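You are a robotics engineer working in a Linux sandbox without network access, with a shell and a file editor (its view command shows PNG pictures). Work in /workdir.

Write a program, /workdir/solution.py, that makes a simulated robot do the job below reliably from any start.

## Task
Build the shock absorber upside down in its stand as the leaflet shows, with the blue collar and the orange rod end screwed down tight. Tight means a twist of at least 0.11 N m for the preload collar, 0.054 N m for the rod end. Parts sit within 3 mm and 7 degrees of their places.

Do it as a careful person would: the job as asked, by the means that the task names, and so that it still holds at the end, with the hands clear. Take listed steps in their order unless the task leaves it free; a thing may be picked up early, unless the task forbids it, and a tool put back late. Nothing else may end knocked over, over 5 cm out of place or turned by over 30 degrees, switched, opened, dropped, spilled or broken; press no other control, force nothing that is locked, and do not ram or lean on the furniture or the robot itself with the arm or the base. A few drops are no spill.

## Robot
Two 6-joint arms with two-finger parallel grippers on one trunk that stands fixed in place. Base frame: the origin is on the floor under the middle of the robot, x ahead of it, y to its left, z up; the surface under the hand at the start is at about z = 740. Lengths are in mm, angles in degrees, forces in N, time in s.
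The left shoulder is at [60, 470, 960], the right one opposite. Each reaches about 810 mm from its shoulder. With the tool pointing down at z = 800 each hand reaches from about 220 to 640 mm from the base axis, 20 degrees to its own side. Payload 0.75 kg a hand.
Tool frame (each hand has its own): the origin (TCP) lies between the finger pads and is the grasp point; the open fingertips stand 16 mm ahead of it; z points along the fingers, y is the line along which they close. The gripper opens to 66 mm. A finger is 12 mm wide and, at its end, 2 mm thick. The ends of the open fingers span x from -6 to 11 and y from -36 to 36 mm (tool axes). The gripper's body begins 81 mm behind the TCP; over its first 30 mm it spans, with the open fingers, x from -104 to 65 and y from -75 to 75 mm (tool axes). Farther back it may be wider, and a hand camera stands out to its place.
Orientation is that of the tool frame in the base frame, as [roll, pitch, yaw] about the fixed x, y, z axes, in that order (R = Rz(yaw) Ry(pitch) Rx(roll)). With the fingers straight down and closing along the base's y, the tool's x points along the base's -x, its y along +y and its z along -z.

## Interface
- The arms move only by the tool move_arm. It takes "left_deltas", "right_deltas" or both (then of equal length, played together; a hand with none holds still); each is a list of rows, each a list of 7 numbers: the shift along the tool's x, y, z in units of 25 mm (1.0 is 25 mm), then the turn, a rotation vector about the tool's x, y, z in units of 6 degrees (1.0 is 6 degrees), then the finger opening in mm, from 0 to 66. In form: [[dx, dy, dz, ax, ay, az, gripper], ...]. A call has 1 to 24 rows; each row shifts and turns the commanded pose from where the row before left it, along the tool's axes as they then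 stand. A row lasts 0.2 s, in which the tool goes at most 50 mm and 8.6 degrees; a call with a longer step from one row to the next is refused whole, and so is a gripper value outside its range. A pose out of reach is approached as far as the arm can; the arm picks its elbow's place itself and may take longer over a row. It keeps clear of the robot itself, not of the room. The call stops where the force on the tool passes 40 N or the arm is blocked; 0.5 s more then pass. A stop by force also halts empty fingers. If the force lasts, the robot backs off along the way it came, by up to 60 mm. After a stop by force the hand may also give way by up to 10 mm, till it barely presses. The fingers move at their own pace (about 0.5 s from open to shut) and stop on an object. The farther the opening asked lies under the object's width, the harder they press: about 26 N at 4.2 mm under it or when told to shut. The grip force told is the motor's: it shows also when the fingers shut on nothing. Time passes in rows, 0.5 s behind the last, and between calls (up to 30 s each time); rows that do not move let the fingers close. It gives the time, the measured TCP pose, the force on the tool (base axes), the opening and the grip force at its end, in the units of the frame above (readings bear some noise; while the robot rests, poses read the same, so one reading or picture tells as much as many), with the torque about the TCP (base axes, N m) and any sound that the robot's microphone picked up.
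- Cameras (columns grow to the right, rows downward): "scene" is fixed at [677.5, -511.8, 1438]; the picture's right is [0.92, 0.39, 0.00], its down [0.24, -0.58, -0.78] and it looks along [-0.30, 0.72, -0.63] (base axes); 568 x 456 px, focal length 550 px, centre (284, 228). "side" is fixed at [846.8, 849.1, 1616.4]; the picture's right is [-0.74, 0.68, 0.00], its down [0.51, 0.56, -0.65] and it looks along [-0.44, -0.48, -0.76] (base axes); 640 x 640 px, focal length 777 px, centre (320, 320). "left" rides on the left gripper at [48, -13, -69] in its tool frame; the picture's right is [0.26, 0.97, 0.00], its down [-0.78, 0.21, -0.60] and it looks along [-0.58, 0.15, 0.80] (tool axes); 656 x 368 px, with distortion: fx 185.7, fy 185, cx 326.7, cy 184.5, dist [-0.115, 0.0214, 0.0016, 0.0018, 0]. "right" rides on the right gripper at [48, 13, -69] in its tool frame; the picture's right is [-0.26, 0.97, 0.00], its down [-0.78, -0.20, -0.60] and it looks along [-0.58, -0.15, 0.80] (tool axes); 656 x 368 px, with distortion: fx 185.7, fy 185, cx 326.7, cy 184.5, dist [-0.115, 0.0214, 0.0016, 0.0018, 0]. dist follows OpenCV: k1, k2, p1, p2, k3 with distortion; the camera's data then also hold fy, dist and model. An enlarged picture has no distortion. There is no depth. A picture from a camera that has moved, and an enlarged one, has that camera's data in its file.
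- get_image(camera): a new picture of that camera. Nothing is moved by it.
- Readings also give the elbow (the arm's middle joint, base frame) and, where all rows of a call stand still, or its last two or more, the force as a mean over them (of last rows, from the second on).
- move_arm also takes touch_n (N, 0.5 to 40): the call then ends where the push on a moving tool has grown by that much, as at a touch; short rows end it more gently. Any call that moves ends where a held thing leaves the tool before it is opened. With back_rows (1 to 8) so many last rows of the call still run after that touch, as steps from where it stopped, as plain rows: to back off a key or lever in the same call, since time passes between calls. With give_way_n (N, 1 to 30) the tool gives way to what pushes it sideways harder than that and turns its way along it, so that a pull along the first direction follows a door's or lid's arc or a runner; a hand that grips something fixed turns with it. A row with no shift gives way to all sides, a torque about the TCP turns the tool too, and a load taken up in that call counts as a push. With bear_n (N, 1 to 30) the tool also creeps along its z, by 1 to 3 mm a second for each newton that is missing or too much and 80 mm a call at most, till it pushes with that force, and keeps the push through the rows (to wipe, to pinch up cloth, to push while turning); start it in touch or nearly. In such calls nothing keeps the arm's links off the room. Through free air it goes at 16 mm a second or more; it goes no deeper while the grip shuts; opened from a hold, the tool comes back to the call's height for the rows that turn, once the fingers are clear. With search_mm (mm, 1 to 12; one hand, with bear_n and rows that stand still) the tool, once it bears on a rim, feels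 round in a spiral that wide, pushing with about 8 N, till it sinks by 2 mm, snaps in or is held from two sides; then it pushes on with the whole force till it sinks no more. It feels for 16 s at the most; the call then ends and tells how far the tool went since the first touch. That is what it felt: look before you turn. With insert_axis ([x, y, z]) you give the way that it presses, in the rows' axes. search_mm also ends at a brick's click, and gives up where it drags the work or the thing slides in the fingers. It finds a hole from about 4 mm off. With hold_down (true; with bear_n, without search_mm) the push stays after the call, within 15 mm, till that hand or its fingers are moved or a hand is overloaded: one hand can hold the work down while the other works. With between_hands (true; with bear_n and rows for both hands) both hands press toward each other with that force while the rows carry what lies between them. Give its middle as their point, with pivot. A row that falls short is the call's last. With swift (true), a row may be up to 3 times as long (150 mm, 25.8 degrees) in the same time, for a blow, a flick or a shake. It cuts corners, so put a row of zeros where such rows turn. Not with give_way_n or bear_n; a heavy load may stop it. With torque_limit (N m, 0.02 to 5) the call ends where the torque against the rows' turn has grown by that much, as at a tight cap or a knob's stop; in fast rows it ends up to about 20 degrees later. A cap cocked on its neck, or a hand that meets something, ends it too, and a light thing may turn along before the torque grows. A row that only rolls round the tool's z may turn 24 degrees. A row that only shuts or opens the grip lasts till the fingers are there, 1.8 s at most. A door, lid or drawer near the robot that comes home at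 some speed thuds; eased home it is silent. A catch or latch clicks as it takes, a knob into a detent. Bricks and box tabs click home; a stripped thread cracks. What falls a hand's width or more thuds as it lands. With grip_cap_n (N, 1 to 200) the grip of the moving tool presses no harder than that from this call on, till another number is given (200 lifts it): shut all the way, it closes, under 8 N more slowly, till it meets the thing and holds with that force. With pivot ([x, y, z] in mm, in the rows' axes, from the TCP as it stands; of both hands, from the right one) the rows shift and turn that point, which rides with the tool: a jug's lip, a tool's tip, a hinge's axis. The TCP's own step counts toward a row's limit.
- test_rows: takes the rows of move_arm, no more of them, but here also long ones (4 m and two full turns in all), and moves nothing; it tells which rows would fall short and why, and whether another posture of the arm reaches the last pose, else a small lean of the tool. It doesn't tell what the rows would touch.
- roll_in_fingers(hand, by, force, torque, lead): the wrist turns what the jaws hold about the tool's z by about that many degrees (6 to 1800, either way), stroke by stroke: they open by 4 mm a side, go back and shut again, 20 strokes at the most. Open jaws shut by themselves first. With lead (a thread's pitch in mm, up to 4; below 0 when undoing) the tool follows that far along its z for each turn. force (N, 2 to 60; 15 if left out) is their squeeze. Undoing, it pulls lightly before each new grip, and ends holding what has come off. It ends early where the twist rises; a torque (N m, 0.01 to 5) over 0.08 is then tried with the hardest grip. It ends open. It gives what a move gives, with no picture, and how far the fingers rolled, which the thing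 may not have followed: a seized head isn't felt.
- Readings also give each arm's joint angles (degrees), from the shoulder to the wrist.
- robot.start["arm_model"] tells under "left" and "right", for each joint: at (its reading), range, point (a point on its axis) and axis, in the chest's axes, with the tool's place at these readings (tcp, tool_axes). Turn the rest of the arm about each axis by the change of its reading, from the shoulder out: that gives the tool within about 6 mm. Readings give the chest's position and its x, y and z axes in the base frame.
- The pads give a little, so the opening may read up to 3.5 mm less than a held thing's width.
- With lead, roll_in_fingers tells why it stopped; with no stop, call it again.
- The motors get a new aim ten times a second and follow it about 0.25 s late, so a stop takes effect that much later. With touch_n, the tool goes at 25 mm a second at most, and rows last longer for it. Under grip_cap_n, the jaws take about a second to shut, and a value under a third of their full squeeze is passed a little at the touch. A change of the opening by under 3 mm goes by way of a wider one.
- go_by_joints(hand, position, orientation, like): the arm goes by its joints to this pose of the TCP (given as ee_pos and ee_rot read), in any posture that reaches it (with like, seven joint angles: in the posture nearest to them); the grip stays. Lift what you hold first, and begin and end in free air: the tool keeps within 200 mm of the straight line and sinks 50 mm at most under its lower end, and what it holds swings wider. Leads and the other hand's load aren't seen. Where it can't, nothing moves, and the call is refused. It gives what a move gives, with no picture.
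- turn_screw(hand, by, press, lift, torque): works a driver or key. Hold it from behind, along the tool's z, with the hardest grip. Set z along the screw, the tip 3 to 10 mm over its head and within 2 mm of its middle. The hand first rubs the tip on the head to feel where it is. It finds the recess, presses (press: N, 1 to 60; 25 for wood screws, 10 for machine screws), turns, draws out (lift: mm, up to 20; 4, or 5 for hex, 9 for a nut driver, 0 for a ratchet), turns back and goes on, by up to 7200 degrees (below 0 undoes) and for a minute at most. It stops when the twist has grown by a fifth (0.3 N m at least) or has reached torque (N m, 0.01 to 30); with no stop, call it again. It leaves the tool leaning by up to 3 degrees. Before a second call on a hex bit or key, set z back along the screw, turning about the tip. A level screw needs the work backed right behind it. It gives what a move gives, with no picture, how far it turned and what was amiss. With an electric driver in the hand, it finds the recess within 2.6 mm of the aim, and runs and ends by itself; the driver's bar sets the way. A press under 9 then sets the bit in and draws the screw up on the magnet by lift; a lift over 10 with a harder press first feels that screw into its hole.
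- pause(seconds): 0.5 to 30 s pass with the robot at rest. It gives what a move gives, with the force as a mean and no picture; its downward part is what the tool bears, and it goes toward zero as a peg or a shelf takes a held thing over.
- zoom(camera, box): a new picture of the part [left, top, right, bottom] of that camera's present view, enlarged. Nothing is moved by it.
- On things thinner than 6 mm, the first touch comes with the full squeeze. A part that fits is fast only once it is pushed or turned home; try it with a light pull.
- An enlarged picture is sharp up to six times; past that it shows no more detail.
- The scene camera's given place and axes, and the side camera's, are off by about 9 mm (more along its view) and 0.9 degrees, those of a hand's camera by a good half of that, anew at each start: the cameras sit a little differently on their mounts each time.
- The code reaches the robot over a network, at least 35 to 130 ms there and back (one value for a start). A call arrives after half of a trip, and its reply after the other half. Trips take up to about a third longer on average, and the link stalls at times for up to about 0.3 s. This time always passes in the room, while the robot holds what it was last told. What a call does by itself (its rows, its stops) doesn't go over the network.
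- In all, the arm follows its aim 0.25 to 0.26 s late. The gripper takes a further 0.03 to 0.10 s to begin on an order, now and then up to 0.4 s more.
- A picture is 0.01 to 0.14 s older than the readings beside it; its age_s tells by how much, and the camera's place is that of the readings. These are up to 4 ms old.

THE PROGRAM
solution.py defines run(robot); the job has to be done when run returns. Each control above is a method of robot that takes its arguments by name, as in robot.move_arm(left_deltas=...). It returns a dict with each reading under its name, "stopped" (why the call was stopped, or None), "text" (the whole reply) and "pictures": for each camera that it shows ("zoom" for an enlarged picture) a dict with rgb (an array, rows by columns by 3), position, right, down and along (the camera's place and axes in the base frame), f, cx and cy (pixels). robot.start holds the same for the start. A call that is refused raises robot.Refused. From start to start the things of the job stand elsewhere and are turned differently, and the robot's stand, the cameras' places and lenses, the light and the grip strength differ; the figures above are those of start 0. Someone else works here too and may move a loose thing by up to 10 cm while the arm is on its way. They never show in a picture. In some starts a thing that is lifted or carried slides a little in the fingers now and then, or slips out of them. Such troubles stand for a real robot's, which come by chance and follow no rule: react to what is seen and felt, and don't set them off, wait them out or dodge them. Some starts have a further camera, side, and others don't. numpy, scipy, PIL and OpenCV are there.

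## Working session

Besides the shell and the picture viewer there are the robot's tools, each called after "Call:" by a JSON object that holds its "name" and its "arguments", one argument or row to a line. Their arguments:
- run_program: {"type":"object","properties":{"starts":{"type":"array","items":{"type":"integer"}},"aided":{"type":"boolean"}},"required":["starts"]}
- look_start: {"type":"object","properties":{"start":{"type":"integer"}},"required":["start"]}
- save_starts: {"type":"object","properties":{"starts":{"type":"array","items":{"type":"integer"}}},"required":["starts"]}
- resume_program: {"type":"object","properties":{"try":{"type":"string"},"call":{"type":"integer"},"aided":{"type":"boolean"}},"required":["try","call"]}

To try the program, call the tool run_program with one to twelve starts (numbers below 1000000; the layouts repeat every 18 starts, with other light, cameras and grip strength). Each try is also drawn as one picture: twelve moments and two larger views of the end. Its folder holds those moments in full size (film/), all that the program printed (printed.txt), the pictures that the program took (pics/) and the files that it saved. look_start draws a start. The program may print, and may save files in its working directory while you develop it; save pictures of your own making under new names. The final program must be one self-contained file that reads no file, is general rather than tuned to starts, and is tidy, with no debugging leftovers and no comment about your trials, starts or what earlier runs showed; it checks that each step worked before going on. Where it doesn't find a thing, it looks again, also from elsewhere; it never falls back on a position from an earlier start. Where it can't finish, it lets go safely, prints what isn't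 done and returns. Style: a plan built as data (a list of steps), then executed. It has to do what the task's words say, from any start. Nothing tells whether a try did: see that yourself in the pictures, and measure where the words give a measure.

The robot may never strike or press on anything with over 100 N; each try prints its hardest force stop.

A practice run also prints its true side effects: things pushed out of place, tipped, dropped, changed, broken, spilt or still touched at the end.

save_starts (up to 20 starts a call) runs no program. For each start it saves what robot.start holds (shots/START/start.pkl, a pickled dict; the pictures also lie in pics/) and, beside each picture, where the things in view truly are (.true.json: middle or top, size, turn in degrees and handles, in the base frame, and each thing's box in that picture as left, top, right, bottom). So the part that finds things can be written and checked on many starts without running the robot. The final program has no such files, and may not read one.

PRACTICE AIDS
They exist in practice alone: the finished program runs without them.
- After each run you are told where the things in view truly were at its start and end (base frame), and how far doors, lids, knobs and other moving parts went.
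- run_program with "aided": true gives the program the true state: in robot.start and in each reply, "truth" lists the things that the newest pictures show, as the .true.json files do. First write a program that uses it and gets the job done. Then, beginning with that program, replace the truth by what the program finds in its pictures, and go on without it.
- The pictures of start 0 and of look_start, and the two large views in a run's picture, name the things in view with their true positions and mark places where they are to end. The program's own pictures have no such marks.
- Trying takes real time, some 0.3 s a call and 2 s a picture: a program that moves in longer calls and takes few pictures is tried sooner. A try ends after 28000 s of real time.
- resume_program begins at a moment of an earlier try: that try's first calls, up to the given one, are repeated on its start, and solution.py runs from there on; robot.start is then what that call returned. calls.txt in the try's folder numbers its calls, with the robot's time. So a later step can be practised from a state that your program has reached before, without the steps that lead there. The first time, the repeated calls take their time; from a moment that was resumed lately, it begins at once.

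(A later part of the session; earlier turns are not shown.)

```bash
cd /workdir; ls; wc -l src/*; ps aux | grep -c "python" ; ps aux | grep python | head; cat /tmp/d8.txt | tail -40
```

```text
an1.py
an2.py
an3.py
an4.py
dev
exp
fit0.py
lg.py
lib0.py
mont.py
pics
runs
sfm.py
shots
show.py
snap
solution.py
src
start0
tr.py
v
  112 src/00_head.py
  223 src/10_shapes.py
  284 src/20_vision.py
   56 src/30_kin.py
  276 src/40_arm.py
  348 src/50_bench.py
  597 src/60_job.py
 1896 total
2
agent    10200  0.0  0.0   4320  2672 ?        S    11:23   0:00 grep python
4 ok calls 58 rows 450 cpu 15 detours [90]
    865588 shock body (array([419., -20., 758.]), -72, 21) ['rR20.2(l50)', 'l0.1(l5)']
15 ok calls 58 rows 460 cpu 14 detours []
    753513 shock body (array([473.,   4., 752.]), -127, 15) ['rR25.2(l55)', 'l0.1(l0)']
2 ok calls 55 rows 414 cpu 28 detours []
    837884 shock body (array([443.,  74., 752.]), 118, 22) ['lR27.3(l60)', 'l0.1(l0)']
15 ok calls 57 rows 439 cpu 21 detours [86]
    538143 shock body (array([435.,  -0., 752.]), -66, 5) ['rR21.5(l55)', 'l0.1(l0)']
2 ok calls 34 rows 300 cpu 13 detours []
    817544 shock body (array([441.,  42., 758.]), 155, 5) ['l16.5(l35)']
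7 ok calls 57 rows 428 cpu 12 detours []
    329731 shock body (array([444.,  76., 752.]), 7, 13) ['lR32.6(l60)', 'l0.0(l0)']
15 ok calls 55 rows 403 cpu 39 detours [87]
    452679 shock body (array([485.,  49., 752.]), 34, 27) ['lR37.3(l60)', 'l0.2(l0)']
10 ok calls 55 rows 398 cpu 23 detours []
    788428 shock body (array([403., 100., 758.]), 26, 5) ['lR37.6(l60)', 'l0.1(l0)']
6 ok calls 56 rows 438 cpu 20 detours []
    123918 shock body (array([500., 197., 752.]), -176, 10) ['lR21.3(l55)', 'l0.0(l0)']
2 ok calls 54 rows 406 cpu 17 detours [92]
    303194 shock body (array([481., -40., 758.]), 83, 8) ['lR23.5(l55)', 'l0.1(l0)']
4 ok calls 59 rows 480 cpu 19 detours [90]
    124420 shock body (array([447., -21., 758.]), -118, 10) ['rR24.3(l50)', 'l0.2(l0)']
5 ok calls 56 rows 433 cpu 10 detours [87]
    453497 shock body (array([571.,  91., 752.]), 132, 10) ['lR26.7(l60)', 'l0.3(l0)']
9 ok calls 55 rows 453 cpu 11 detours []
    976905 shock body (array([457.,  47., 752.]), 106, 7) ['lR24.0(l60)', 'l0.5(l10)']
13 ok calls 77 rows 595 cpu 34 detours [86]
    134041 shock body (array([441., -65., 752.]), 16, 21) ['rR18.5(l95)', 'lR25.9(l55)', 'l0.7(l10)']
1 ok calls 77 rows 579 cpu 38 detours []
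    383311 shock body (array([464.,   1., 752.]), 7, 6) ['lR11.8(l100)', 'lR20.4(l55)', 'l0.4(l10)']
2 ok calls 57 rows 458 cpu 11 detours []
    403112 shock body (array([538.,  -9., 752.]), 165, 13) ['lR26.3(l60)', 'l0.0(l0)']
1 ok calls 56 rows 431 cpu 12 detours []
    903871 shock body (array([355.,  77., 752.]), 23, 9) ['lR18.3(l50)', 'l0.4(l10)']
1 ok calls 61 rows 522 cpu 22 detours []
    203455 shock body (array([456., -32., 758.]), -143, 14) ['rR27.1(l55)', 'l0.5(l10)']
4 ok calls 57 rows 444 cpu 20 detours [93]
    502258 shock body (array([425., -81., 758.]), -45, 21) ['rR25.8(l60)', 'l0.1(l5)']
17 ok calls 55 rows 407 cpu 11 detours []
    262313 shock body (array([344.,  19., 758.]), 4, 9) ['lR26.2(l55)', 'l0.2(l0)']
```

```bash
cd /workdir; cat src/60_job.py
```

```text
# --------------------------------------------------------------------- job

# Where a hand looks out from, above everything on the bench: x, y to its own side, lean, and yaw to that side.
LOOKOUTS = ((300, 150, 0, -15), (380, 110, 5, -15), (430, 130, 15, -15))
TURNED_LOOKOUTS = ((390, 95, 0, 30), (440, 170, 0, -100))
FAR_LOOKOUTS = ((260, 330, 0, 0), (450, 330, 10, 0), (500, 220, 25, -30), (440, 170, 0, 150))
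OVER_SHOCK = TABLE + 175
PARKED = (295, 380, 0, -25)
TILES = ((137, 0, 347, 180), (307, 0, 517, 180))
WIDE = (137, 0, 517, 210)
NEARBY = grid(range(-8, 9), range(-8, 9), [0]) * 1.5
GLIMPSED, SEEN, CLEARLY_SEEN = 0.2, 0.35, 0.55
# The shifts (along the camera's uncertain direction) and turns with which a part is offered to its place.
FEELING_FOR_SHAFT = ((0, 0), (0, 0), (1.5, 0), (-1.5, 0), (3, 0), (-3, 0))
FEELING_FOR_SLOT = ((0, 0), (0, 8), (0, -8), (2, 0), (-2, 0),
                    *((0, side * yaw) for yaw in range(19, 90, 13) for side in (1, -1)))


def lookout(arm, x, y, lean, yaw, height=1045):
    return shift([x, arm.side * y, height]) @ turn(Z, arm.side * yaw) @ turn(Y, -lean) @ DOWN


class Job:
    def __init__(self, robot):
        self.arms = [Arm(robot, hand) for hand in ("left", "right")]
        self.bench = Bench()
        self.places = self.bench.places
        self.turned = {}
        self.free_twists = [0.03]   # read while a thread ran freely: the wrist's own friction

    # ---- moving about

    def travel(self, arm, goal):
        """Take an arm to a pose, with the other one out of the way."""
        for other in self.arms:
            if other is not arm:
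                self.park(other)
        arm.follow(self.bench.route(arm, goal))

    def park(self, arm):
        goal = lookout(arm, *PARKED, height=1090)
        if norm(origin(arm.pose) - origin(goal)) > 30:
            arm.follow(self.bench.route(arm, goal))

    def raise_hands(self):
        for arm in self.arms:
            arm.rise(1060, 25)

    def let_go(self):
        for arm in self.arms:
            if arm.load:
                self.set_down(arm)

    def withdraw(self):
        for arm in self.arms:
            self.park(arm)

    # ---- looking

    def calibrate(self):
        sightings = []
        for arm in self.arms:
            mounted, before = False, len(sightings)
            for where in LOOKOUTS[::-1] + TURNED_LOOKOUTS:
                self.travel(arm, lookout(arm, *where))
                mounted = mounted or arm.find_mount()
                wide = arm.view(WIDE)
                for kind in (STAND, HOLDER) if mounted else ():
                    sure, pose = spot(wide, kind)
                    if sure > GLIMPSED:
                        view = arm.look(carry(pose, kind.corners()), 8)
                        sure, pose = refine(view, kind, [pose], np.array([10, 10, 10, 4, 4, 4]))
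                    if sure > CLEARLY_SEEN:
                        sightings.append((arm, kind, arm.pose, pose))
            if len(sightings) < before + 2:
                raise Trouble(f"the {arm.hand} camera saw too little of the stand and the holder")
        calibrate(sightings)

    def survey(self, *wanted):
        """Find all loose things; where a wanted one is missing, look from farther afield too."""
        loose = [kind for kind in (STAND, HOLDER, LEAFLET, BODY, SPRING, COLLAR, ROD_END, SEAT, BUMP_STOP)
                 if kind not in self.bench.built and (kind in PARTS or kind not in self.places)]
        views = []
        for lookouts in (LOOKOUTS, TURNED_LOOKOUTS + FAR_LOOKOUTS):
            for arm in sorted(self.arms, key=lambda arm: abs(origin(arm.pose)[1])):
                arm.opening = 66
                for where in lookouts:
                    self.travel(arm, lookout(arm, *where))
                    views += [arm.view(box) for box in TILES]
            for kind in loose:
                self.places.pop(kind, None)
            missing = [kind for kind in loose if not self.recognise(kind, views) and kind in (wanted or loose)]
            if not missing:
                break
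        self.bench.chart([view.behind(self.bench.blinds()) for view in views])
        if missing:
            raise Trouble("cannot find the " + ", ".join(kind.name for kind in missing))
        self.bench.builder = min(self.arms, key=lambda arm: arm.distance(origin(self.places[STAND])))

    def recognise(self, kind, views):
        """Note where these views best agree that a thing is. Gives whether it shows at all."""
        def allowed(point):
            return on_bench(point) and not (kind is COLLAR and self.bench.over(STAND, point, -22))

        def support(finding):
            return sum([sure for sure, pose in found if norm(kind.middle(pose - finding[1])) < 10][:3]) + finding[0]

        blinds = self.bench.blinds(kind) if kind in PARTS else []
        if kind in PARTS and LEAFLET in self.places:
            blinds.append((LEAFLET.shape, self.places[LEAFLET]))
        found = [each for each in ranked(spot(view.behind(blinds), kind, allowed) for view in views) if each[0]]
        sure, pose = max(found, key=support, default=(0, None))
        if sure > SEEN:
            self.bench.note(kind, self.bench.rested(kind, pose) if kind in PARTS else levelled(pose))
        return sure > SEEN

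    def examine(self, arm, kind, any_way_up=False):
        """Measure a loose thing from close by. Gives how far it is from how it was thought to lie."""
        old = self.places[kind]
        view = arm.look(carry(old, kind.corners()), 14).behind(self.bench.blinds(kind))
        guesses = list(old @ turn(Z, np.arange(0, 180, 20))) if kind is BODY and not upright(old) else [old]
        if any_way_up:
            middle = kind.middle(old)
            guesses += [shift([*middle[:2], self.bench.floor(middle)]) @ pose for pose in kind.attitudes(True)]

        def spread(guess):
            firm = upright(guess) and not (any_way_up and kind.may_lean())
            return np.array([5, 5, 0.3, 0.3, 0.3, 8 * (kind is not BODY)] if firm else [5, 5, 1, 5, 5, 15])

        sure, pose = ranked(refine(view, kind, [guess], spread(guess), shifts=NEARBY) for guess in guesses)[0]
        if sure > SEEN:
            pose = pose @ turn(Z, 180 * (pose[:3, 0] @ old[:3, 0] < 0))
            self.bench.note(kind, self.bench.rested(kind, pose) if any_way_up else pose)
            tilt = angle_between(axis_of(self.places[kind]), axis_of(old))
            return max(norm(kind.middle(pose) - kind.middle(old)), abs(wrap(tilt, 180 if kind.reversible else 360)) / 2)
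        if not self.recognise(kind, [arm.view(WIDE)]):
            if kind in PARTS:
                del self.places[kind]
            raise Trouble(f"the {kind.name} is not where it was")
        return np.inf

    def examine_stand(self, arm):
        """Measure the stand, and so the shock in it, from where this arm is. Gives how far it has moved."""
        old = levelled(self.places[STAND])
        blinds, spread = self.bench.blinds() + arm.blinds(), np.array([5, 5, 3, 0.03, 0.03, 10])
        view = arm.look(carry(old, STAND.corners()), 10).behind(blinds)
        sure, pose = refine(view, STAND, [old], spread, 4, NEARBY)
        if sure < CLEARLY_SEEN:
            elsewhere, guess = spot(arm.look(carry(old, STAND.corners()), 110).behind(arm.blinds()), STAND)
            if elsewhere > GLIMPSED:
                view = arm.look(carry(guess, STAND.corners()), 10).behind(arm.blinds())
                sure, pose = ranked([(sure, pose), refine(view, STAND, [levelled(guess)], spread, 4, NEARBY)])[0]
        if sure < SEEN:
            raise Trouble("the stand is not where it was")
        self.bench.note(STAND, pose)
        moved = origin(levelled(pose) - old)
        if norm(moved) < 25:        # any more is someone else's doing
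            self.bench.slid += moved
        return norm(moved)

    def examine_shaft(self, arm):
        """Measure how the body leans in its slot."""
        body = self.bench.seated(BODY)
        view = arm.look(carry(body, BODY.corners()), 8).behind(self.bench.blinds(BODY) + arm.blinds())
        self.places[BODY] = fit([(view, DAMPER)], body, np.array([0.1, 0.1, 0.1, 0.2, 0.2, 0]), body, 1.5)

    def examine_load(self, arm):
        """Measure how the held part sits in the fingers. Gives by how many degrees it has swung in them."""
        kind = arm.load
        if not arm.holds():
            raise Trouble(f"the {kind.name} has slipped from the fingers")
        held, pad = arm.pose @ arm.load_pose, carry(arm.pose, HANDLING[kind].pad())
        view = arm.look(carry(held, kind.corners()), 8).behind(self.bench.blinds(kind))
        plumb = arm.pose @ turn(Y, heading(-arm.pose[2, [2, 0]]))
        swings, needed = [0], SEEN
        if arm.gap > 10:
            spread = [2, 0.1, 2, 0.1, 3, 0.1]
            slides = 0.7 * grid(range(-7, 8), [0], range(-7, 32 if kind.height > 30 else 15))
            swings, needed = np.linspace(-30, 30, 2 * int(max(kind.height, 40) / 5) + 1), CLEARLY_SEEN
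        elif kind in self.places:   # a narrow gap shows only one edge: trust the height while the part stands,
            spread, slides = [2, 0.05, 0, 0, 0, 0], 0.5 * np.outer(range(-6, 7), X)
        else:                       # and from then on take it to slide straight down
            spread, slides = [0, 0.05, 2, 0, 0, 0], 0.7 * np.outer(range(-4, 15), Z)
        sure, pose = refine(view, kind, [held], np.array(spread), 1.5, axes=plumb)
        if sure < 0.75:
            slides, tried = slides @ plumb[:3, :3].T, []
            for guess in turned_about(held, pad, np.outer(swings, plumb[:3, 1])):
                scores = view.boldness(kind.shape, guess, slides)
                tried.append((scores.max(), shift(slides[scores.argmax()]) @ guess))
            surer, guess = refine(view, kind, [each for _, each in ranked(tried)[:5]], np.array(spread), 1, axes=plumb)
            if surer > max(sure + 0.07, needed):
                sure, pose = surer, guess
        if sure > SEEN:
            arm.load_pose = inverse(arm.pose) @ pose
        return angle_between(axis_of(held), axis_of(arm.pose @ arm.load_pose))

    def examine_mounted(self, arm, kind, heights):
        """Look for a part on the shock, about these heights over its place. Gives whether it is there."""
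        seated = self.bench.seated(kind)
        guesses = seated @ shift(np.outer(heights, Z))
        view = arm.look(carry(guesses, kind.corners()), 10).behind(self.bench.blinds(kind))
        if kind is BODY:
            view.blinds.append((STAND.shape, self.places[STAND]))
        if kind is ROD_END:
            guesses = [guess @ turn(Z, yaw) for guess in guesses for yaw in kind.yaws]
        sure, pose = refine(view, kind, guesses, np.array([0.5, 0.5, 2, 0.5, 0.5, 15 * (kind is ROD_END)]))
        there = sure > SEEN and norm(origin(inverse(seated) @ pose)[:2]) < 4
        if there:
            self.places[kind] = pose
        return there

    def inspect(self, kind):
        """Look for a part on the shock, from several sides if need be. Gives its height over its place, or None."""
        arm = self.bench.builder
        heights = [HANDLING[kind].thread]
        for viewpoint in self.bench.viewpoints():
            self.travel(arm, viewpoint)
            self.examine_stand(arm)
            if self.examine_mounted(arm, kind, heights):
                return origin(inverse(self.bench.seated(kind)) @ self.places[kind])[2]
            heights = np.arange(0, self.bench.way_in(kind) + 5, 5)
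        return None

    # ---- taking and putting

    def choose_grasp(self, kind):
        """Take a part straight to its place where that is easy; else have either arm set it down handier first."""
        bench, handling = self.bench, HANDLING[kind]
        if kind is STAND:
            return bench.grasp(bench.builder, kind, lambda *_: (None, np.zeros(1)), 0, handling.lean)
        best = min((bench.grasp(arm, kind, bench.mounting_costs, 0, handling.lean)
                    for arm in (self.arms if kind is BODY else [bench.builder])), key=lambda grasp: grasp.cost)
        detour = 7 + min(10, bench.mounting_costs(bench.builder, kind, handling.grips(0)[:1])[1].min())
        for least_lean, most_lean in ((0, 60), (75, 145), (155, 180)):
            if best.cost < (np.inf if least_lean else detour + 1):
                break
            for arm in self.arms:
                grasp = bench.grasp(arm, kind, bench.resting_costs, least_lean, most_lean)
                if grasp.cost + detour < best.cost:
                    best = replace(grasp, cost=grasp.cost + detour, direct=False)
        return best

    def approach(self, kind):
        """Bring open fingers close over a thing that has been seen twice in the same place."""
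        moved = np.inf
        for _ in range(8):
            grasp = self.choose_grasp(kind)
            if grasp.arm is None:
                for arm in self.arms:
                    arm.snags.clear()
                if kind in PARTS:
                    del self.places[kind]
                raise Trouble(f"no hand can get at the {kind.name}")
            self.bench.note(kind, grasp.place)
            arm = grasp.arm
            arm.opening = float(HANDLING[kind].width(grasp.grip)) + 14
            self.travel(arm, backed(grasp.place @ grasp.grip, 90))
            if moved > 20:
                moved = self.examine(arm, kind, kind not in (STAND, BODY))
                if kind is BODY:
                    self.align_with_holder(arm)
                continue
            arm.move(backed(grasp.place @ grasp.grip, 28))
            moved = self.examine(arm, kind, kind.may_lean())
            if moved < 5:
                return grasp
        raise Trouble(f"the {kind.name} does not stay put")

    def align_with_holder(self, arm):
        """A body standing in the holder hides its tab, which lies along the holder."""
        body = self.places[BODY]
        if axis_of(body)[2] > 0.9 and origin(body)[2] > TABLE + 3:
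            holder = shift((origin(body) - carry(self.places[HOLDER], HOLDER.patch)) * [1, 1, 0]) @ self.places[HOLDER]
            view = arm.look(carry(holder, HOLDER.corners()), 14).behind(self.bench.blinds())
            sure, pose = refine(view, HOLDER, [holder], np.array([5, 5, 0.3, 0.3, 0.3, 8]))
            self.places[HOLDER] = pose if sure > SEEN else holder
            if sure < SEEN:
                self.recognise(HOLDER, [arm.view(WIDE)])
            self.places[BODY] = shift(origin(body)) @ turn(Z, yaw_of(self.places[HOLDER]))

    def take(self, kind):
        """Grip a thing where it lies."""
        grasp = self.approach(kind)
        arm, pad = grasp.arm, HANDLING[kind].pad()

        def goal():
            place = self.places[kind]
            if HANDLING[kind].is_round():
                place = shift(kind.middle(place) - kind.middle(grasp.place)) @ grasp.place
            return place @ grasp.grip

        arm.settle(backed(goal(), 18), pad, 2)
        arm.move(backed(goal(), 5), 6)
        arm.settle(goal(), pad)
        if self.examine(arm, kind) > 5:
            raise Trouble(f"the {kind.name} has moved")
        arm.settle(goal(), pad)
        held = inverse(arm.pose) @ goal() @ inverse(grasp.grip)
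        held[1, 3] = inverse(grasp.grip)[1, 3]
        arm.pinch(HANDLING[kind].width(grasp.grip))
        arm.load, arm.load_pose = kind, held
        if not arm.holds():
            arm.snags.append(arm.pose)
            raise Trouble(f"the fingers missed the {kind.name}")
        return grasp

    def lift(self, arm):
        """Lift a part just gripped. Seen where it still stands, it also tells the hand's true height."""
        kind = arm.load
        self.examine_load(arm)
        place = self.bench.lifted_from = self.places.pop(kind)
        if axis_of(place)[2] > 0.99:
            arm.trim(0.6 * np.clip(carry(place - arm.pose @ arm.load_pose, Z * HANDLING[kind].hold)[2], -4, 4))
        start, foot = arm.pose, origin(arm.load_pose)
        for height in (6, 12, 18) if kind is BODY else ():
            arm.nudge(foot, carry(start, foot) - carry(arm.pose, foot), (origin(arm.pose) - origin(start))[2] - height)
        arm.move(arm.raised(start, origin(start)[2] + 35), 10)
        self.examine_load(arm)

    def set_down(self, arm):
        """Put the held part on a bare spot."""
        kind = arm.load
        for leeway in (5, 8, 14, 20, 30):
            grip = inverse(arm.load_pose)
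            targets, costs = self.bench.resting_costs(arm, kind, backed(grip, np.c_[[0, 4, 12]]))
            if np.isinf(costs.min()):
                break
            target = targets[(costs + [0, 10, 20]).min(1).argmin()]
            self.travel(arm, shift(Z * 30) @ target @ inverse(arm.load_pose))
            if self.examine_load(arm) > leeway:
                continue
            arm.move(shift(Z * 12) @ target @ inverse(arm.load_pose), 8)
            arm.lower(origin(arm.load_pose), shift(origin(target)), origin(target)[2] - 0.5, 3, 15)
            if origin(arm.pose @ arm.load_pose)[2] < origin(target)[2] + leeway:
                arm.release(14)
                self.places[kind] = levelled(target) if axis_of(target)[2] > 0.5 else target
                arm.move(backed(arm.pose, 50), 12)
                return
            self.bench.room = np.minimum(self.bench.room, norm(self.bench.CELLS - origin(target)) - 20)
            arm.rise(origin(arm.pose)[2] + 30)
        raise Trouble(f"the {kind.name} cannot be set down as it is held")

    def hover(self, arm):
        """Bring the held part over its place and measure both. Gives the turn in which it can go in, if any."""
        kind, bench = arm.load, self.bench
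        for _ in range(4):
            targets, costs = bench.mounting_costs(arm, kind, inverse(arm.load_pose)[None])
            if np.isinf(costs.min()) or angle_between(axis_of(arm.load_pose), -Z) > HANDLING[kind].lean * 1.3 + 5:
                break
            target = targets[costs.argmin()]
            spin = inverse(bench.seated(kind)) @ target
            goal = hovering(target @ inverse(arm.load_pose), bench.way_in(kind) + 18)
            self.travel(arm, arm.raised(goal, 0))
            swung, moved = self.examine_load(arm), self.examine_stand(arm)
            if swung < 6 and moved < 15:
                return spin
        return None

    def insert(self, arm):
        """Lower the held part into its place and let go of it there; feel about for it if need be."""
        kind, handling, way_in = arm.load, HANDLING[arm.load], self.bench.way_in(arm.load)

        def foot():
            return origin(inverse(self.bench.seated(kind)) @ arm.pose @ arm.load_pose)

        def lower(height, step, tolerance):
            line = shift(offset * unit(arm.pose[:3, 0] * [1, 1, 0])) @ self.bench.seated(kind)
            return arm.lower(origin(arm.load_pose), line, origin(line)[2] + height, step, tolerance)

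        last_yaw = 0
        for offset, yaw in FEELING_FOR_SLOT if kind is BODY else FEELING_FOR_SHAFT:
            arm.load_pose, last_yaw = arm.load_pose @ turn(Z, yaw - last_yaw), yaw
            spin = self.hover(arm)
            if spin is None:
                break
            if kind is not BODY:
                self.examine_shaft(arm)
            entry = self.bench.seated(kind) @ shift(Z * (way_in + 12)) @ spin
            arm.move(arm.reaching(entry @ inverse(arm.load_pose)), 8)
            lower(way_in + 5, 4, 1.5)
            if self.examine_load(arm) < 6 and (foot()[2] > way_in or norm(foot()[:2]) < 2):
                if lower(way_in - 4, 2.5, 0.6) and lower(handling.thread + 6, 8, 2):
                    lower(handling.thread + 0.5, 3, 1.2)
                self.examine_load(arm)
            if foot()[2] < handling.caught and norm(foot()[:2]) < 4 + abs(offset):
                self.leave(arm)
                return
            arm.rise(origin(arm.pose)[2] + way_in + 14 - foot()[2])
        self.set_down(arm)
        raise Trouble(f"the {kind.name} does not go into its place")

    def leave(self, arm):
        """Let go of a part that is in its place; the rod end is first given a start on its thread."""
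        kind = arm.load
        self.turned[kind] = 90 * (kind is ROD_END)
        if self.turned[kind]:
            arm.bear(7)
            arm.roll(self.turned[kind], 12)
        arm.bear(min(arm.push, 1))
        arm.release()
        arm.move(arm.reaching(backed(arm.pose, 30)), 10)
        arm.rise(OVER_SHOCK, 20)

    def come_down(self, kind):
        """Bring the builder's open fingers down over a part on the shock."""
        arm = self.bench.builder
        arm.opening = HANDLING[kind].opening()
        for _ in range(3):
            self.travel(arm, arm.raised(self.bench.stroke(kind)[0], OVER_SHOCK))
            if self.examine_stand(arm) < 8:
                arm.move(arm.reaching(backed(self.bench.stroke(kind)[0], 12)), 15)
                return
        raise Trouble("the stand does not stay put")

    def grip_mounted(self, kind, tool):
        """Grip a part on the shock, with the hand turned like the pose tool."""
        arm, handling = self.bench.builder, HANDLING[kind]
        arm.roll(arm.linkage.angles(tool)[5] - arm.angles[5], 22)
        self.examine_stand(arm)
        self.examine_mounted(arm, kind, [origin(inverse(self.bench.seated(kind)) @ self.places[kind])[2]])
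        tools = self.bench.rolling_costs(kind, self.places[kind])[0]
        arm.settle(shift(origin(tools[0]) - origin(tool)) @ tool, handling.pad() * Z, 1.2)
        arm.grip(0)
        if not -3.8 < arm.gap - handling.width(inverse(self.places[kind]) @ arm.pose) < 1.2:
            raise Trouble(f"the fingers missed the {kind.name}")

    def pull_off(self, kind):
        """Take a part that has stuck too high off the shock again."""
        arm = self.bench.builder
        self.come_down(kind)
        self.grip_mounted(kind, self.bench.stroke(kind)[0])
        arm.load, arm.load_pose = kind, inverse(arm.pose) @ self.places.pop(kind)
        arm.rise(OVER_SHOCK + HANDLING[kind].hold)

    # ---- the steps

    def position_stand(self):
        """Slide the stand a little if the builder lacks the reach or the room to screw where it is."""
        if not self.bench.stand_shift().any():
            return
        arm = self.take(STAND).arm
        try:
            arm.drag(self.bench.stand_shift())
        finally:
            place = levelled(arm.pose @ arm.load_pose)
            self.bench.slid += origin(place - levelled(self.places[STAND]))
            self.bench.note(STAND, place)
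        arm.release(30)
        arm.move(arm.raised(backed(arm.pose, 80), 0), 12)
        self.examine_stand(arm)

    def mount(self, kind):
        """Bring a part to its place on the shock and see that it is there."""
        for _ in range(10):
            holding = [arm for arm in self.arms if arm.load is kind]
            if holding:
                self.insert(holding[0])
                continue
            if kind not in self.places or self.bench.over(STAND, kind.middle(self.places[kind]), -30):
                self.places.pop(kind, None)
                height = self.inspect(kind)
                if height is None:
                    self.survey(kind)
                elif height > HANDLING[kind].thread + 4:
                    self.pull_off(kind)
                else:
                    self.bench.built.append(kind)
                    return
                continue
            grasp = self.take(kind)
            self.lift(grasp.arm)
            if not grasp.direct:
                self.set_down(grasp.arm)
        raise Trouble(f"the {kind.name} is still not in its place")

    def tighten(self, kind):
        """Screw a part down, stroke by stroke, until it is tight."""
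        arm, handling = self.bench.builder, HANDLING[kind]
        self.come_down(kind)
        resisted = 0
        for _ in range(40):
            to_go = handling.winding() - self.turned.setdefault(kind, 0)
            if to_go < -1080:
                break
            tool, length = self.bench.stroke(kind)
            self.grip_mounted(kind, tool)
            first, across = arm.angles[5], 90 * round((yaw_of(self.places[kind]) - yaw_of(arm.pose)) / 90)
            self.run_down(arm, first + min(length, to_go - 50))
            resisted = resisted + 1 if self.pull_tight(arm, handling, first + length, to_go) else 0
            self.turned[kind] += arm.angles[5] - first
            self.places[kind] = self.places[kind] @ turn(Z, yaw_of(arm.pose) + across - yaw_of(self.places[kind]))
            arm.bear(1)
            arm.grip(handling.opening())
            early = self.turned[kind] < handling.winding() - 150
            if resisted >= (2 if early else 1):
                arm.rise(OVER_SHOCK, 15)
                return
        raise Trouble(f"the {kind.name} turns without getting tight")

    def run_down(self, arm, last):
        """Turn a part briskly along the free stretch of its thread, up to the tool roll last."""
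        arm.bear(6)
        while arm.angles[5] < last - 3:
            if arm.roll(min(110, last - arm.angles[5]), 16, torque_limit=0.15):
                return
            self.free_twists.append(arm.twist)

    def pull_tight(self, arm, handling, last, to_go):
        """Turn a part gently up to the tool roll last, holding the stand down. Gives whether it became tight.

        Once the thread is used up, less margin is asked for, since weak fingers slide first.
        """
        enough = handling.twist * (0.75 if to_go < 0 else 1)
        yaw, lowest, twists = yaw_of(self.places[STAND]), origin(arm.pose)[2] - 4, [0]
        while arm.angles[5] < last - 3 and (len(twists) < 6 or origin(arm.pose)[2] > lowest):
            arm.bear(max(arm.push, handling.press))
            arm.roll(min(3 if twists[-1] > 0.4 * handling.twist else 8, last - arm.angles[5]), 11)
            twists.append(arm.twist - np.median(self.free_twists))
            if min(twists[-2:]) > enough or twists[-1] > enough + 0.1:
                return True
            if twists[-1] > 0.4 * handling.twist or len(twists) % 3 == 0:
                self.examine_stand(arm)
                if wrap(yaw - yaw_of(self.places[STAND])) > 5:
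                    return True
        return False

    def look_over(self):
        height = self.inspect(ROD_END)
        if height is None or abs(height) > 7:
            raise Trouble("the rod end is not seen in its place")

    def recover(self):
        """After a trouble, open fingers that hold no loose part, and lift the hands clear."""
        for arm in self.arms:
            if arm.opening == 0 and (arm.load is STAND or not arm.holds()):
                arm.bear(min(arm.push, 2))
                arm.release(max(14, 40 - arm.gap))
            height = OVER_SHOCK + (HANDLING[arm.load].hold if arm.load else 0)
            if origin(arm.pose)[2] < height - 10:
                arm.rise(height, 12)


@dataclass(frozen=True)
class Step:
    what: str
    action: object
    arguments: tuple = ()
    tries: int = 6
    vital: bool = True


PLAN = [
    Step("raise the hands", Job.raise_hands),
    Step("calibrate cameras and arms", Job.calibrate, tries=2),
    Step("find the things", Job.survey, tries=2),
    Step("bring the stand within reach", Job.position_stand, vital=False),
    Step("put the shock body into the stand", Job.mount, (BODY,)),
    Step("put the preload collar on", Job.mount, (COLLAR,)),
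    Step("screw the preload collar tight", Job.tighten, (COLLAR,)),
    Step("keep the stand within reach", Job.position_stand, tries=3, vital=False),
    Step("put the bump stop on", Job.mount, (BUMP_STOP,)),
    Step("put the coil spring on", Job.mount, (SPRING,)),
    Step("put the spring seat on", Job.mount, (SEAT,)),
    Step("put the rod end on", Job.mount, (ROD_END,)),
    Step("screw the rod end tight", Job.tighten, (ROD_END,)),
    Step("look the finished shock over", Job.look_over, tries=2),
    Step("take the hands clear", Job.withdraw),
]
WIND_DOWN = [
    Step("put down what is held", Job.let_go, tries=2),
    Step("take the hands clear", Job.withdraw, tries=2),
]


def perform(robot, job, step):
    """Try a step until it works. Gives whether it did."""
    for attempt in range(step.tries + 1):
        try:
            if attempt:
                job.recover()
            if attempt < step.tries:
                step.action(job, *step.arguments)
                return True
        except (Trouble, robot.Refused) as trouble:
            print(f"{step.what}: {trouble}")
    return False


def run(robot):
    job = Job(robot)
    for number, step in enumerate(PLAN):
        if not perform(robot, job, step) and step.vital:
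            for last_step in WIND_DOWN:
                perform(robot, job, last_step)
            print("Not done: " + "; ".join(step.what for step in PLAN[number:]))
            return
    print("The shock absorber is built.")
```

```bash
cd /workdir; cat src/50_bench.py
```

```text
# ------------------------------------------------------ the bench, planning

def skin(shape, spacing):
    """Points spread over the sides and tops of a shape."""
    points = []
    for piece in (piece for piece in shape if not piece.flat):
        rings = piece.corners.reshape(2, -1, 3)
        sides = np.roll(rings, -1, 1) - rings

        def shares(length):
            return np.linspace(0, 1, int(length.max() / spacing) + 2)[:, None, None]

        lower, upper = ((ring + shares(norm(sides)) * side).reshape(-1, 3) for ring, side in zip(rings, sides))
        points += [upper + shares(norm(way)) * way for way in (lower - upper, upper.mean(0) - upper)]
    points = np.vstack([each.reshape(-1, 3) for each in points])
    points = points[np.argsort(-points[:, 2], kind="stable")]
    return points[np.unique(np.round(points / spacing), axis=0, return_index=True)[1]]


def upright(pose):
    return angle_between(axis_of(pose), Z) < 5


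def levelled(pose):
    return shift([*origin(pose)[:2], TABLE]) @ turn(Z, yaw_of(pose))


def squared_up(kind, pose):
    """A thing's pose with a slight tilt taken out, and with its own y axis level if it is round."""
    axis = axis_of(pose) * (-1 if kind.reversible and axis_of(pose)[2] < 0 else 1)
    tilt = angle_between(axis, Z)
    tilt -= wrap(tilt, 90) * (abs(wrap(tilt, 90)) < 7 or tilt < 15 and kind.height < 30 and not kind.may_lean())
    frame = turn(Z, heading(axis)) @ turn(Y, tilt)
    if len(kind.yaws) > 1:
        frame = turn(swing(axis, axis_of(frame))) @ shift(-origin(pose)) @ pose
    return shift(kind.middle(pose)) @ frame @ shift(-Z * kind.height / 2)


def hovering(poses, height):
    """Tool poses raised, and drawn aside so that the camera sees past what the fingers hold."""
    return shift(Z * height - 22 * unit(poses[..., :3, 0] * [1, 1, 0])) @ poses


def backed(poses, distance):
    return poses @ shift(-Z * distance)


def leans(kind, least, most):
    """The hand's angles to a thing's axis; on a lying body, those from which the camera sees the tab."""
    angles = dict.fromkeys(side * lean for lean in range(least, most + 1, 5) for side in (-1, 1))
    return [angle for angle in angles if kind is not BODY or angle <= HANDLING[BODY].lean]


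@dataclass
class Grasp:
    """A way to take a thing: place is the thing's pose, grip the tool's pose in the thing's frame."""

    cost: float
    arm: Arm = None
    place: np.ndarray = None
    grip: np.ndarray = None
    direct: bool = True         # whether it goes straight to its place, or is set down first


class Bench:
    """What is known to be on the bench, and the search for poses that keep clear of it."""

    CELL = 5
    ROWS, COLUMNS = np.arange(180, 680, CELL), np.arange(-480, 480, CELL)
    CELLS = grid(ROWS, COLUMNS, [TABLE])
    SKINS = {kind: skin(kind.shape[kind is HOLDER:], 15 if kind is LEAFLET else 5)
             for kind in (STAND, HOLDER, LEAFLET, *PARTS)}

    def __init__(self):
        self.places = {}
        self.built = []
        self.builder = None
        self.lifted_from = np.eye(4)
        self.slid = np.zeros(3)     # how far the robot itself has shifted the stand
        self.room = np.zeros(len(self.CELLS))
        self.clutter = np.zeros((0, 3))

    def note(self, kind, pose):
        """Take down a thing's pose; the stand takes along what is built in it."""
        for part in self.built if kind is STAND else ():
            self.places[part] = pose @ inverse(self.places[STAND]) @ self.places[part]
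        self.places[kind] = pose

    def blinds(self, *but):
        return [(kind.shape, pose) for kind, pose in self.places.items() if kind in PARTS and kind not in but]

    def over(self, kind, points, margin):
        """Which points lie over a thing, or within margin of that."""
        if kind not in self.places:
            return np.zeros(points.shape[:-1], bool)
        frame = levelled(self.places[kind])
        corners = carry(inverse(frame) @ self.places[kind], kind.corners())[:, :2]
        local = carry(inverse(frame), points)[..., :2]
        return ((local > corners.min(0) - margin) & (local < corners.max(0) + margin)).all(-1)

    def floor(self, points, margin=1.5):
        return TABLE + np.maximum(6.0 * self.over(HOLDER, points, margin), 14.0 * self.over(STAND, points, margin))

    def rested(self, kind, pose):
        """A part's pose, squared up, and set on the floor under it unless it is aslant."""
        pose = squared_up(kind, pose)
        lowest = carry(pose, kind.corners())[:, 2].min()
        floors = self.floor(kind.middle(pose) + grid((-4, 4), (-4, 4), [0]), 0)
        aslant = abs(wrap(angle_between(axis_of(pose), Z), 90)) > 1
        level = np.clip(lowest, TABLE, TABLE + 6) if aslant else floors[abs(floors - lowest).argmin()]
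        return shift(Z * (level + kind.corners()[:, 2].min() * abs(axis_of(pose)[2]) - lowest)) @ pose

    def chart(self, views):
        """Map the bare bench and, with a guess at its height, whatever else lies there."""
        seen, bare, coloured = np.zeros((3, len(self.CELLS)), bool)
        for view in views:
            shown, pixels = view.shows(self.CELLS), view.project(self.CELLS)[None]
            seen |= shown
            bare |= shown & (sample(view.colour("bench"), pixels)[0] > 0.5)
            coloured |= shown & (sample(view.colour("yellow") + view.colour("blue"), pixels)[0] > 0.5)
        known = np.any([self.over(kind, self.CELLS, 10) for kind in self.places], 0)

        def patches(cells):
            image = cells.reshape(len(self.ROWS), -1).astype(np.uint8)
            return cv2.morphologyEx(image, cv2.MORPH_OPEN, np.ones((3, 3), np.uint8))

        self.room = self.CELL * cv2.distanceTransform(1 - patches(~bare & ~known), cv2.DIST_L2, 5).ravel()
        clutter = patches(seen & ~bare & ~known)
        clutter[1::2] = clutter[:, 1::2] = 0
        clutter = clutter.ravel() > 0
        self.clutter = np.vstack([self.CELLS[clutter] + 12 * Z, self.CELLS[clutter & ~coloured] + 42 * Z])

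    def clearance(self, arm, angles, opening, points, load=()):
        """How near the hand, its load (pieces in the tool's frame) and the arm come to points, up to 40 mm."""
        pieces = gripper(opening) + list(load)
        normals = np.vstack([piece.normals for piece in pieces])
        offsets = np.concatenate([piece.offsets + 4 * (piece.middle[2] < -70) for piece in pieces])
        high = points[points[:, 2] > TABLE + 100]
        result = []
        for elbow, pose in zip(*arm.linkage.joints(angles)):
            local = (points - origin(pose)) @ pose[:3, :3]
            local = local[(local[:, 2] < (100 if load else 40)) & (norm(local[:, :2]) < 150)]
            nearest = (local @ normals.T - offsets).reshape(-1, 6).max(1).min(initial=40)
            wrist = carry(pose, -Z * arm.linkage.tool)
            for a, b, radius in ((arm.linkage.shoulder, elbow, 45), (elbow, wrist, 35)):
                along = np.clip((high - a) @ (b - a) / norm(b - a) ** 2, 0, 1)
                nearest = (norm(high - a - np.outer(along, b - a)) - radius).min(initial=nearest)
            result.append(nearest)
        return np.array(result)

    def solids(self, *but):
        return np.vstack([np.zeros((0, 3))] + [carry(pose, self.SKINS[kind])
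                                               for kind, pose in self.places.items() if kind not in but])

    def cost(self, arm, poses, opening, *but):
        """How awkward and how tight tool poses are; infinite where they are impossible."""
        angles = arm.linkage.angles(poses.reshape(-1, 4, 4))
        corners = np.vstack([piece.corners for piece in gripper(opening)])
        placed = carry(poses.reshape(-1, 4, 4), corners)
        above = placed[..., 2] - self.floor(placed) - np.where(corners[:, 2] > 0, 0, 6)
        cost = arm.strain(angles) + np.where(above.min(1) > -0.7, 2 * ramp(above.min(1), 1.2, -0.7), np.inf)
        leaflet = self.solids(*(kind for kind in self.places if kind is not LEAFLET))
        for points, least, ample, weight in ((leaflet, 4, 35, 4), (self.solids(LEAFLET, *but), 0.3, 9, 4),
                                             (self.clutter, -np.inf, 14, 8)):
            possible = np.isfinite(cost)
            if possible.any():
                clear = self.clearance(arm, angles[possible], opening, points)
                cost[possible] += np.where(clear > least, weight * ramp(clear, ample, max(least, -6)) ** 2, np.inf)
        return cost.reshape(poses.shape[:-2])

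    def route(self, arm, goal):
        """Joint angles that lead to a pose: directly where there is room, else straight up and over the top."""
        load = []
        if arm.load:
            load = [slab(0, arm.load.height, 2 * arm.load.radius, 2 * arm.load.radius, at=arm.load_pose)]
        corners = np.vstack([piece.corners for piece in gripper(arm.gap) + load])
        points = np.vstack([self.solids(), self.clutter + 20 * Z])

        def through(poses, fineness):
            stops = arm.linkage.angles(np.array(poses))
            rows = (abs(np.diff(stops, axis=0)) @ [0.3, 0.3, 0.2, 0.15, 0.15, 0.15] * fineness).astype(int) + 1
            return np.vstack([np.linspace(a, b, n + 1)[1:] for a, b, n in zip(stops, stops[1:], rows)])

        def shortfall(poses):
            """How much room is lacking on a way; less is asked for near its ends."""
            path = through(poses[:1] + poses, 3)
            tools = arm.linkage.pose(path)
            clear = np.min([self.clearance(arm, path, arm.gap, points, load), arm.trunk_gap(path) + 20,
                            carry(tools, corners)[..., 2].min(1) - TABLE - 6], 0)
            wanted = [max(2, clear[end] - 2) + 0.15 * norm(origin(tools - tools[end])) for end in (0, -1)]
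            return (np.minimum(np.min(wanted, 0), 22) - clear).max()

        rise, routes = [arm.pose], []
        for height in np.arange(min(origin(arm.pose)[2], origin(goal)[2]), 1130, 30):
            if height > origin(arm.pose)[2]:
                rise.append(arm.raised(arm.pose, height))
            rest = [arm.raised(goal, height), goal] if height > origin(goal)[2] else [goal]
            routes.append((shortfall(rise[-1:] + rest), through(rise + rest, 1)))
            if routes[-1][0] <= 0:
                break
        lacking, path = min(routes, key=lambda route: route[0])
        if lacking > 18:
            arm.snags.append(goal)
            raise Trouble(f"there is no free way for the {arm.hand} arm")
        return path

    def seated(self, kind):
        """The pose that a part has in its place."""
        if kind is BODY or BODY not in self.built:
            return self.places[STAND] @ shift(Z * HANDLING[kind].level)
        return self.places[BODY] @ shift(Z * (HANDLING[kind].level - HANDLING[BODY].level))

    def way_in(self, kind):
        """How far over its place a part meets the slot or the tip of the shaft."""
        return (STAND.height if kind is BODY else HANDLING[BODY].level + BODY.height) - HANDLING[kind].level

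    def mounting_costs(self, arm, kind, grips):
        """The turns in which a part can go to its place, and the cost of each with each grip."""
        handling = HANDLING[kind]
        targets = self.seated(kind) @ turn(Z, np.arange(0, 360, 180 if kind is BODY else 15))
        down = shift(Z * handling.thread) @ targets[:, None] @ grips
        entry = shift(Z * (self.way_in(kind) + 10)) @ targets[:, None] @ grips
        stages = [down, entry, hovering(entry, 8)]
        if kind is ROD_END:
            stages = [arm.reaching(stage) for stage in stages + [down @ turn(Z, angle) for angle in (30, 60, 90)]]
        return targets, np.max([self.cost(arm, stage, handling.opening(), kind) for stage in stages], 0)

    def bare_spots(self, arm, kind):
        """Up to four (point, cost) where an arm could leave a part for the builder."""
        usable = (self.room >= 20) & (self.builder.distance(self.CELLS) < 572) & (self.CELLS[:, 0] > 255)
        cells, room = self.CELLS[usable], self.room[usable]
        for margin in range(60, 15, -10):
            for other in (other for other in self.places if other is not kind):
                taken = self.over(other, cells, margin + (60 if other is LEAFLET else -5 if other is HOLDER else 5))
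                room = np.where(taken, np.minimum(room, margin - 10), room)
        away = norm(cells - origin(self.places.get(kind, self.lifted_from)))
        costs = (6 * ramp(room, 55, 10) ** 2 + 2 * ramp(self.builder.distance(cells), 520, 572) ** 2
                 + 4 * ramp(arm.distance(cells), 540, 720) + 2 * ramp(cells[:, 0], 290, 255)
                 + 2 * ramp(away, 40, 20) + away / 200)
        costs[room < 20] = np.inf
        spots = []
        while len(spots) < 4 and np.isfinite(costs).any():
            spots.append((cells[costs.argmin()], costs.min()))
            costs[norm(cells - spots[-1][0]) < 50] = np.inf
        if not spots:
            raise Trouble(f"there is no room to set the {kind.name} down")
        return spots

    def resting_costs(self, arm, kind, grips):
        """Poses for a part on the bare bench, and the cost of each with each grip.

        They are upright if the grip allows; else the part lies so that the next grip gets it further.
        """
        handling, lean, across = HANDLING[kind], angle_between(axis_of(grips[0]), -Z), grips[0, :3, 1]
        stands = lean < 70
        tilts = np.arange(-handling.rights, handling.rights + 1, 10) if stands else (-90, 90) if lean < 150 else (180,)
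        ways = list(product(self.bare_spots(arm, kind), range(0, 360, 30), np.radians(tilts)))
        targets = np.array([shift(spot + Z * (kind.radius * abs(np.sin(tilt)) + kind.height * abs(np.cos(tilt)) / 2))
                            @ turn(Z, yaw) @ turn(across, np.degrees(tilt)) @ shift(-Z * kind.height / 2)
                            for (spot, _), yaw, tilt in ways])
        extra = np.array([cost + 14 * abs(tilt) * stands for (_, cost), _, tilt in ways])
        if stands:
            later = targets[len(tilts) // 2::len(tilts), None] @ handling.grips(0)[::6 if handling.is_round() else 1]
            extra += np.minimum(self.cost(self.builder, later, handling.opening(), kind).min(1), 6).repeat(len(tilts))
        else:
            later = np.vstack([handling.grips(lean, 2) for lean in leans(kind, tilts[-1] - 35, tilts[-1] - 35)])
            later = targets[:, None] @ later[abs(later[:, :3, 1] @ across) > 0.99]
            extra += self.cost(self.builder, later, handling.opening(), kind).min(1)
        down = targets[:, None] @ grips
        above = arm.strain(arm.linkage.angles(hovering(down, 50)))
        return targets, np.maximum(self.cost(arm, down, handling.opening(), kind), above) + extra[:, None]

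    def grasp(self, arm, kind, placing_costs, least_lean, most_lean):
        """The cheapest way for an arm to take a thing, counting what it then costs to put it down."""
        handling, place = HANDLING[kind], squared_up(kind, self.places[kind])
        ends = [place]
        if kind.reversible and axis_of(place)[2] < 0.5:
            ends.append(place @ shift(Z * kind.height) @ DOWN)
        best = Grasp(np.inf)
        for lean, shallower, end in product(leans(kind, least_lean, most_lean), (0, 2, 4), ends):
            extra = (wrap(lean, 90 if least_lean else 360) / 18) ** 2 + 0.6 * shallower
            if extra >= best.cost:
                continue
            grips = handling.grips(lean, shallower)
            tools = end @ grips
            stages = (tools, backed(tools, 25), backed(tools, 90), shift(Z * 35) @ tools)
            costs = np.max([self.cost(arm, stage, handling.opening(), kind) for stage in stages], 0)
            costs += extra + (np.degrees(tools[:, 2, 1]) / 7) ** 2 + (handling.width(grips) - handling.widths[1]) / 2
            if costs.min() < best.cost:
                keyed = kind is BODY and placing_costs == self.mounting_costs
                costs += placing_costs(arm, kind, grips if keyed else grips[:1])[1].min(0)
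            if costs.min() < best.cost:
                best = Grasp(costs.min(), arm, end, grips[costs.argmin()])
        return best

    def rolling_costs(self, kind, place):
        """The builder's upright grips on a threaded part, from its first tool roll to its last, and their costs."""
        tool = shift(carry(place, Z * HANDLING[kind].hold) + Z * PAD_Z) @ turn(Z, yaw_of(place)) @ DOWN
        tool = self.builder.reaching(tool)
        roll = self.builder.linkage.angles(tool)[5] - self.builder.offsets[5]
        tools = tool @ turn(Z, np.arange(np.ceil(-16.2 - roll / 10), 17 - roll / 10) * 10)
        costs = self.cost(self.builder, tools, HANDLING[kind].opening(), STAND, *PARTS)
        return tools, costs + angle_between(axis_of(tool), -Z)

    def stroke(self, kind):
        """The tool's pose at the start of a long, free stroke on a part on the shock, and the stroke's angle."""
        tools, costs = self.rolling_costs(kind, self.places[kind])
        sides = np.round(abs(wrap(yaw_of(tools) - yaw_of(self.places[kind]), 180)) / 10)
        extra = np.select([sides == 0, sides == 9], [0, 2], np.inf) if kind is ROD_END else 0 * sides
        cost, first, last = min((costs[first:last + 1].max() + extra[first] + 100 / (last - first), first, last)
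                                for last in range(len(tools)) for first in range(last - 2))
        if not np.isfinite(cost):
            raise Trouble(f"there is no room to turn the {kind.name}")
        return tools[first], 10 * (last - first)

    def viewpoints(self):
        """Up to three poses from which the builder can look down on the shock, the handiest first."""
        arm = self.builder
        poses = hovering(self.rolling_costs(ROD_END, self.seated(ROD_END))[0], 30)
        poses = np.array([arm.raised(pose, 0) for pose in poses])
        rolls = arm.linkage.angles(poses)[:, 5]
        costs = self.cost(arm, poses, 66, STAND, *PARTS) + abs(rolls - arm.angles[5]) / 100
        chosen = []
        while len(chosen) < 3 and np.isfinite(costs).any():
            chosen.append(poses[costs.argmin()])
            costs[abs(rolls - rolls[costs.argmin()]) < 45] = np.inf
        return chosen

    def stand_shift(self):
        """The shift of the stand, if any, that gives the builder room and reach to screw; 36 mm in all at most."""
        stand = self.places[STAND]
        others = np.vstack([self.solids(STAND, *self.built), self.clutter,
                            carry(self.places[HOLDER], skin(HOLDER.shape, 10))])
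        others = others[others[:, 2] < TABLE + 20]

        def cost(way):
            place = shift(way) @ stand
            room = norm(np.maximum(abs(carry(inverse(place), others)[:, :2]) - [44, 32], 0)).min() - 4
            rolling = [np.minimum(self.rolling_costs(kind, place @ shift(Z * HANDLING[kind].level))[1], 10).mean()
                       for kind in (COLLAR, ROD_END) if kind not in self.built]
            return sum(rolling) + (3.5 + 6 * ramp(room, 10, 0) if way.any() else 8 * ramp(norm(self.slid), 40, 47))

        ways = [np.zeros(3)]
        if cost(ways[0]) > 3.5:
            ways += list(carry(turn(Z, np.arange(0, 360, 15)), X * 36) - self.slid)
        return min(ways, key=cost)
```

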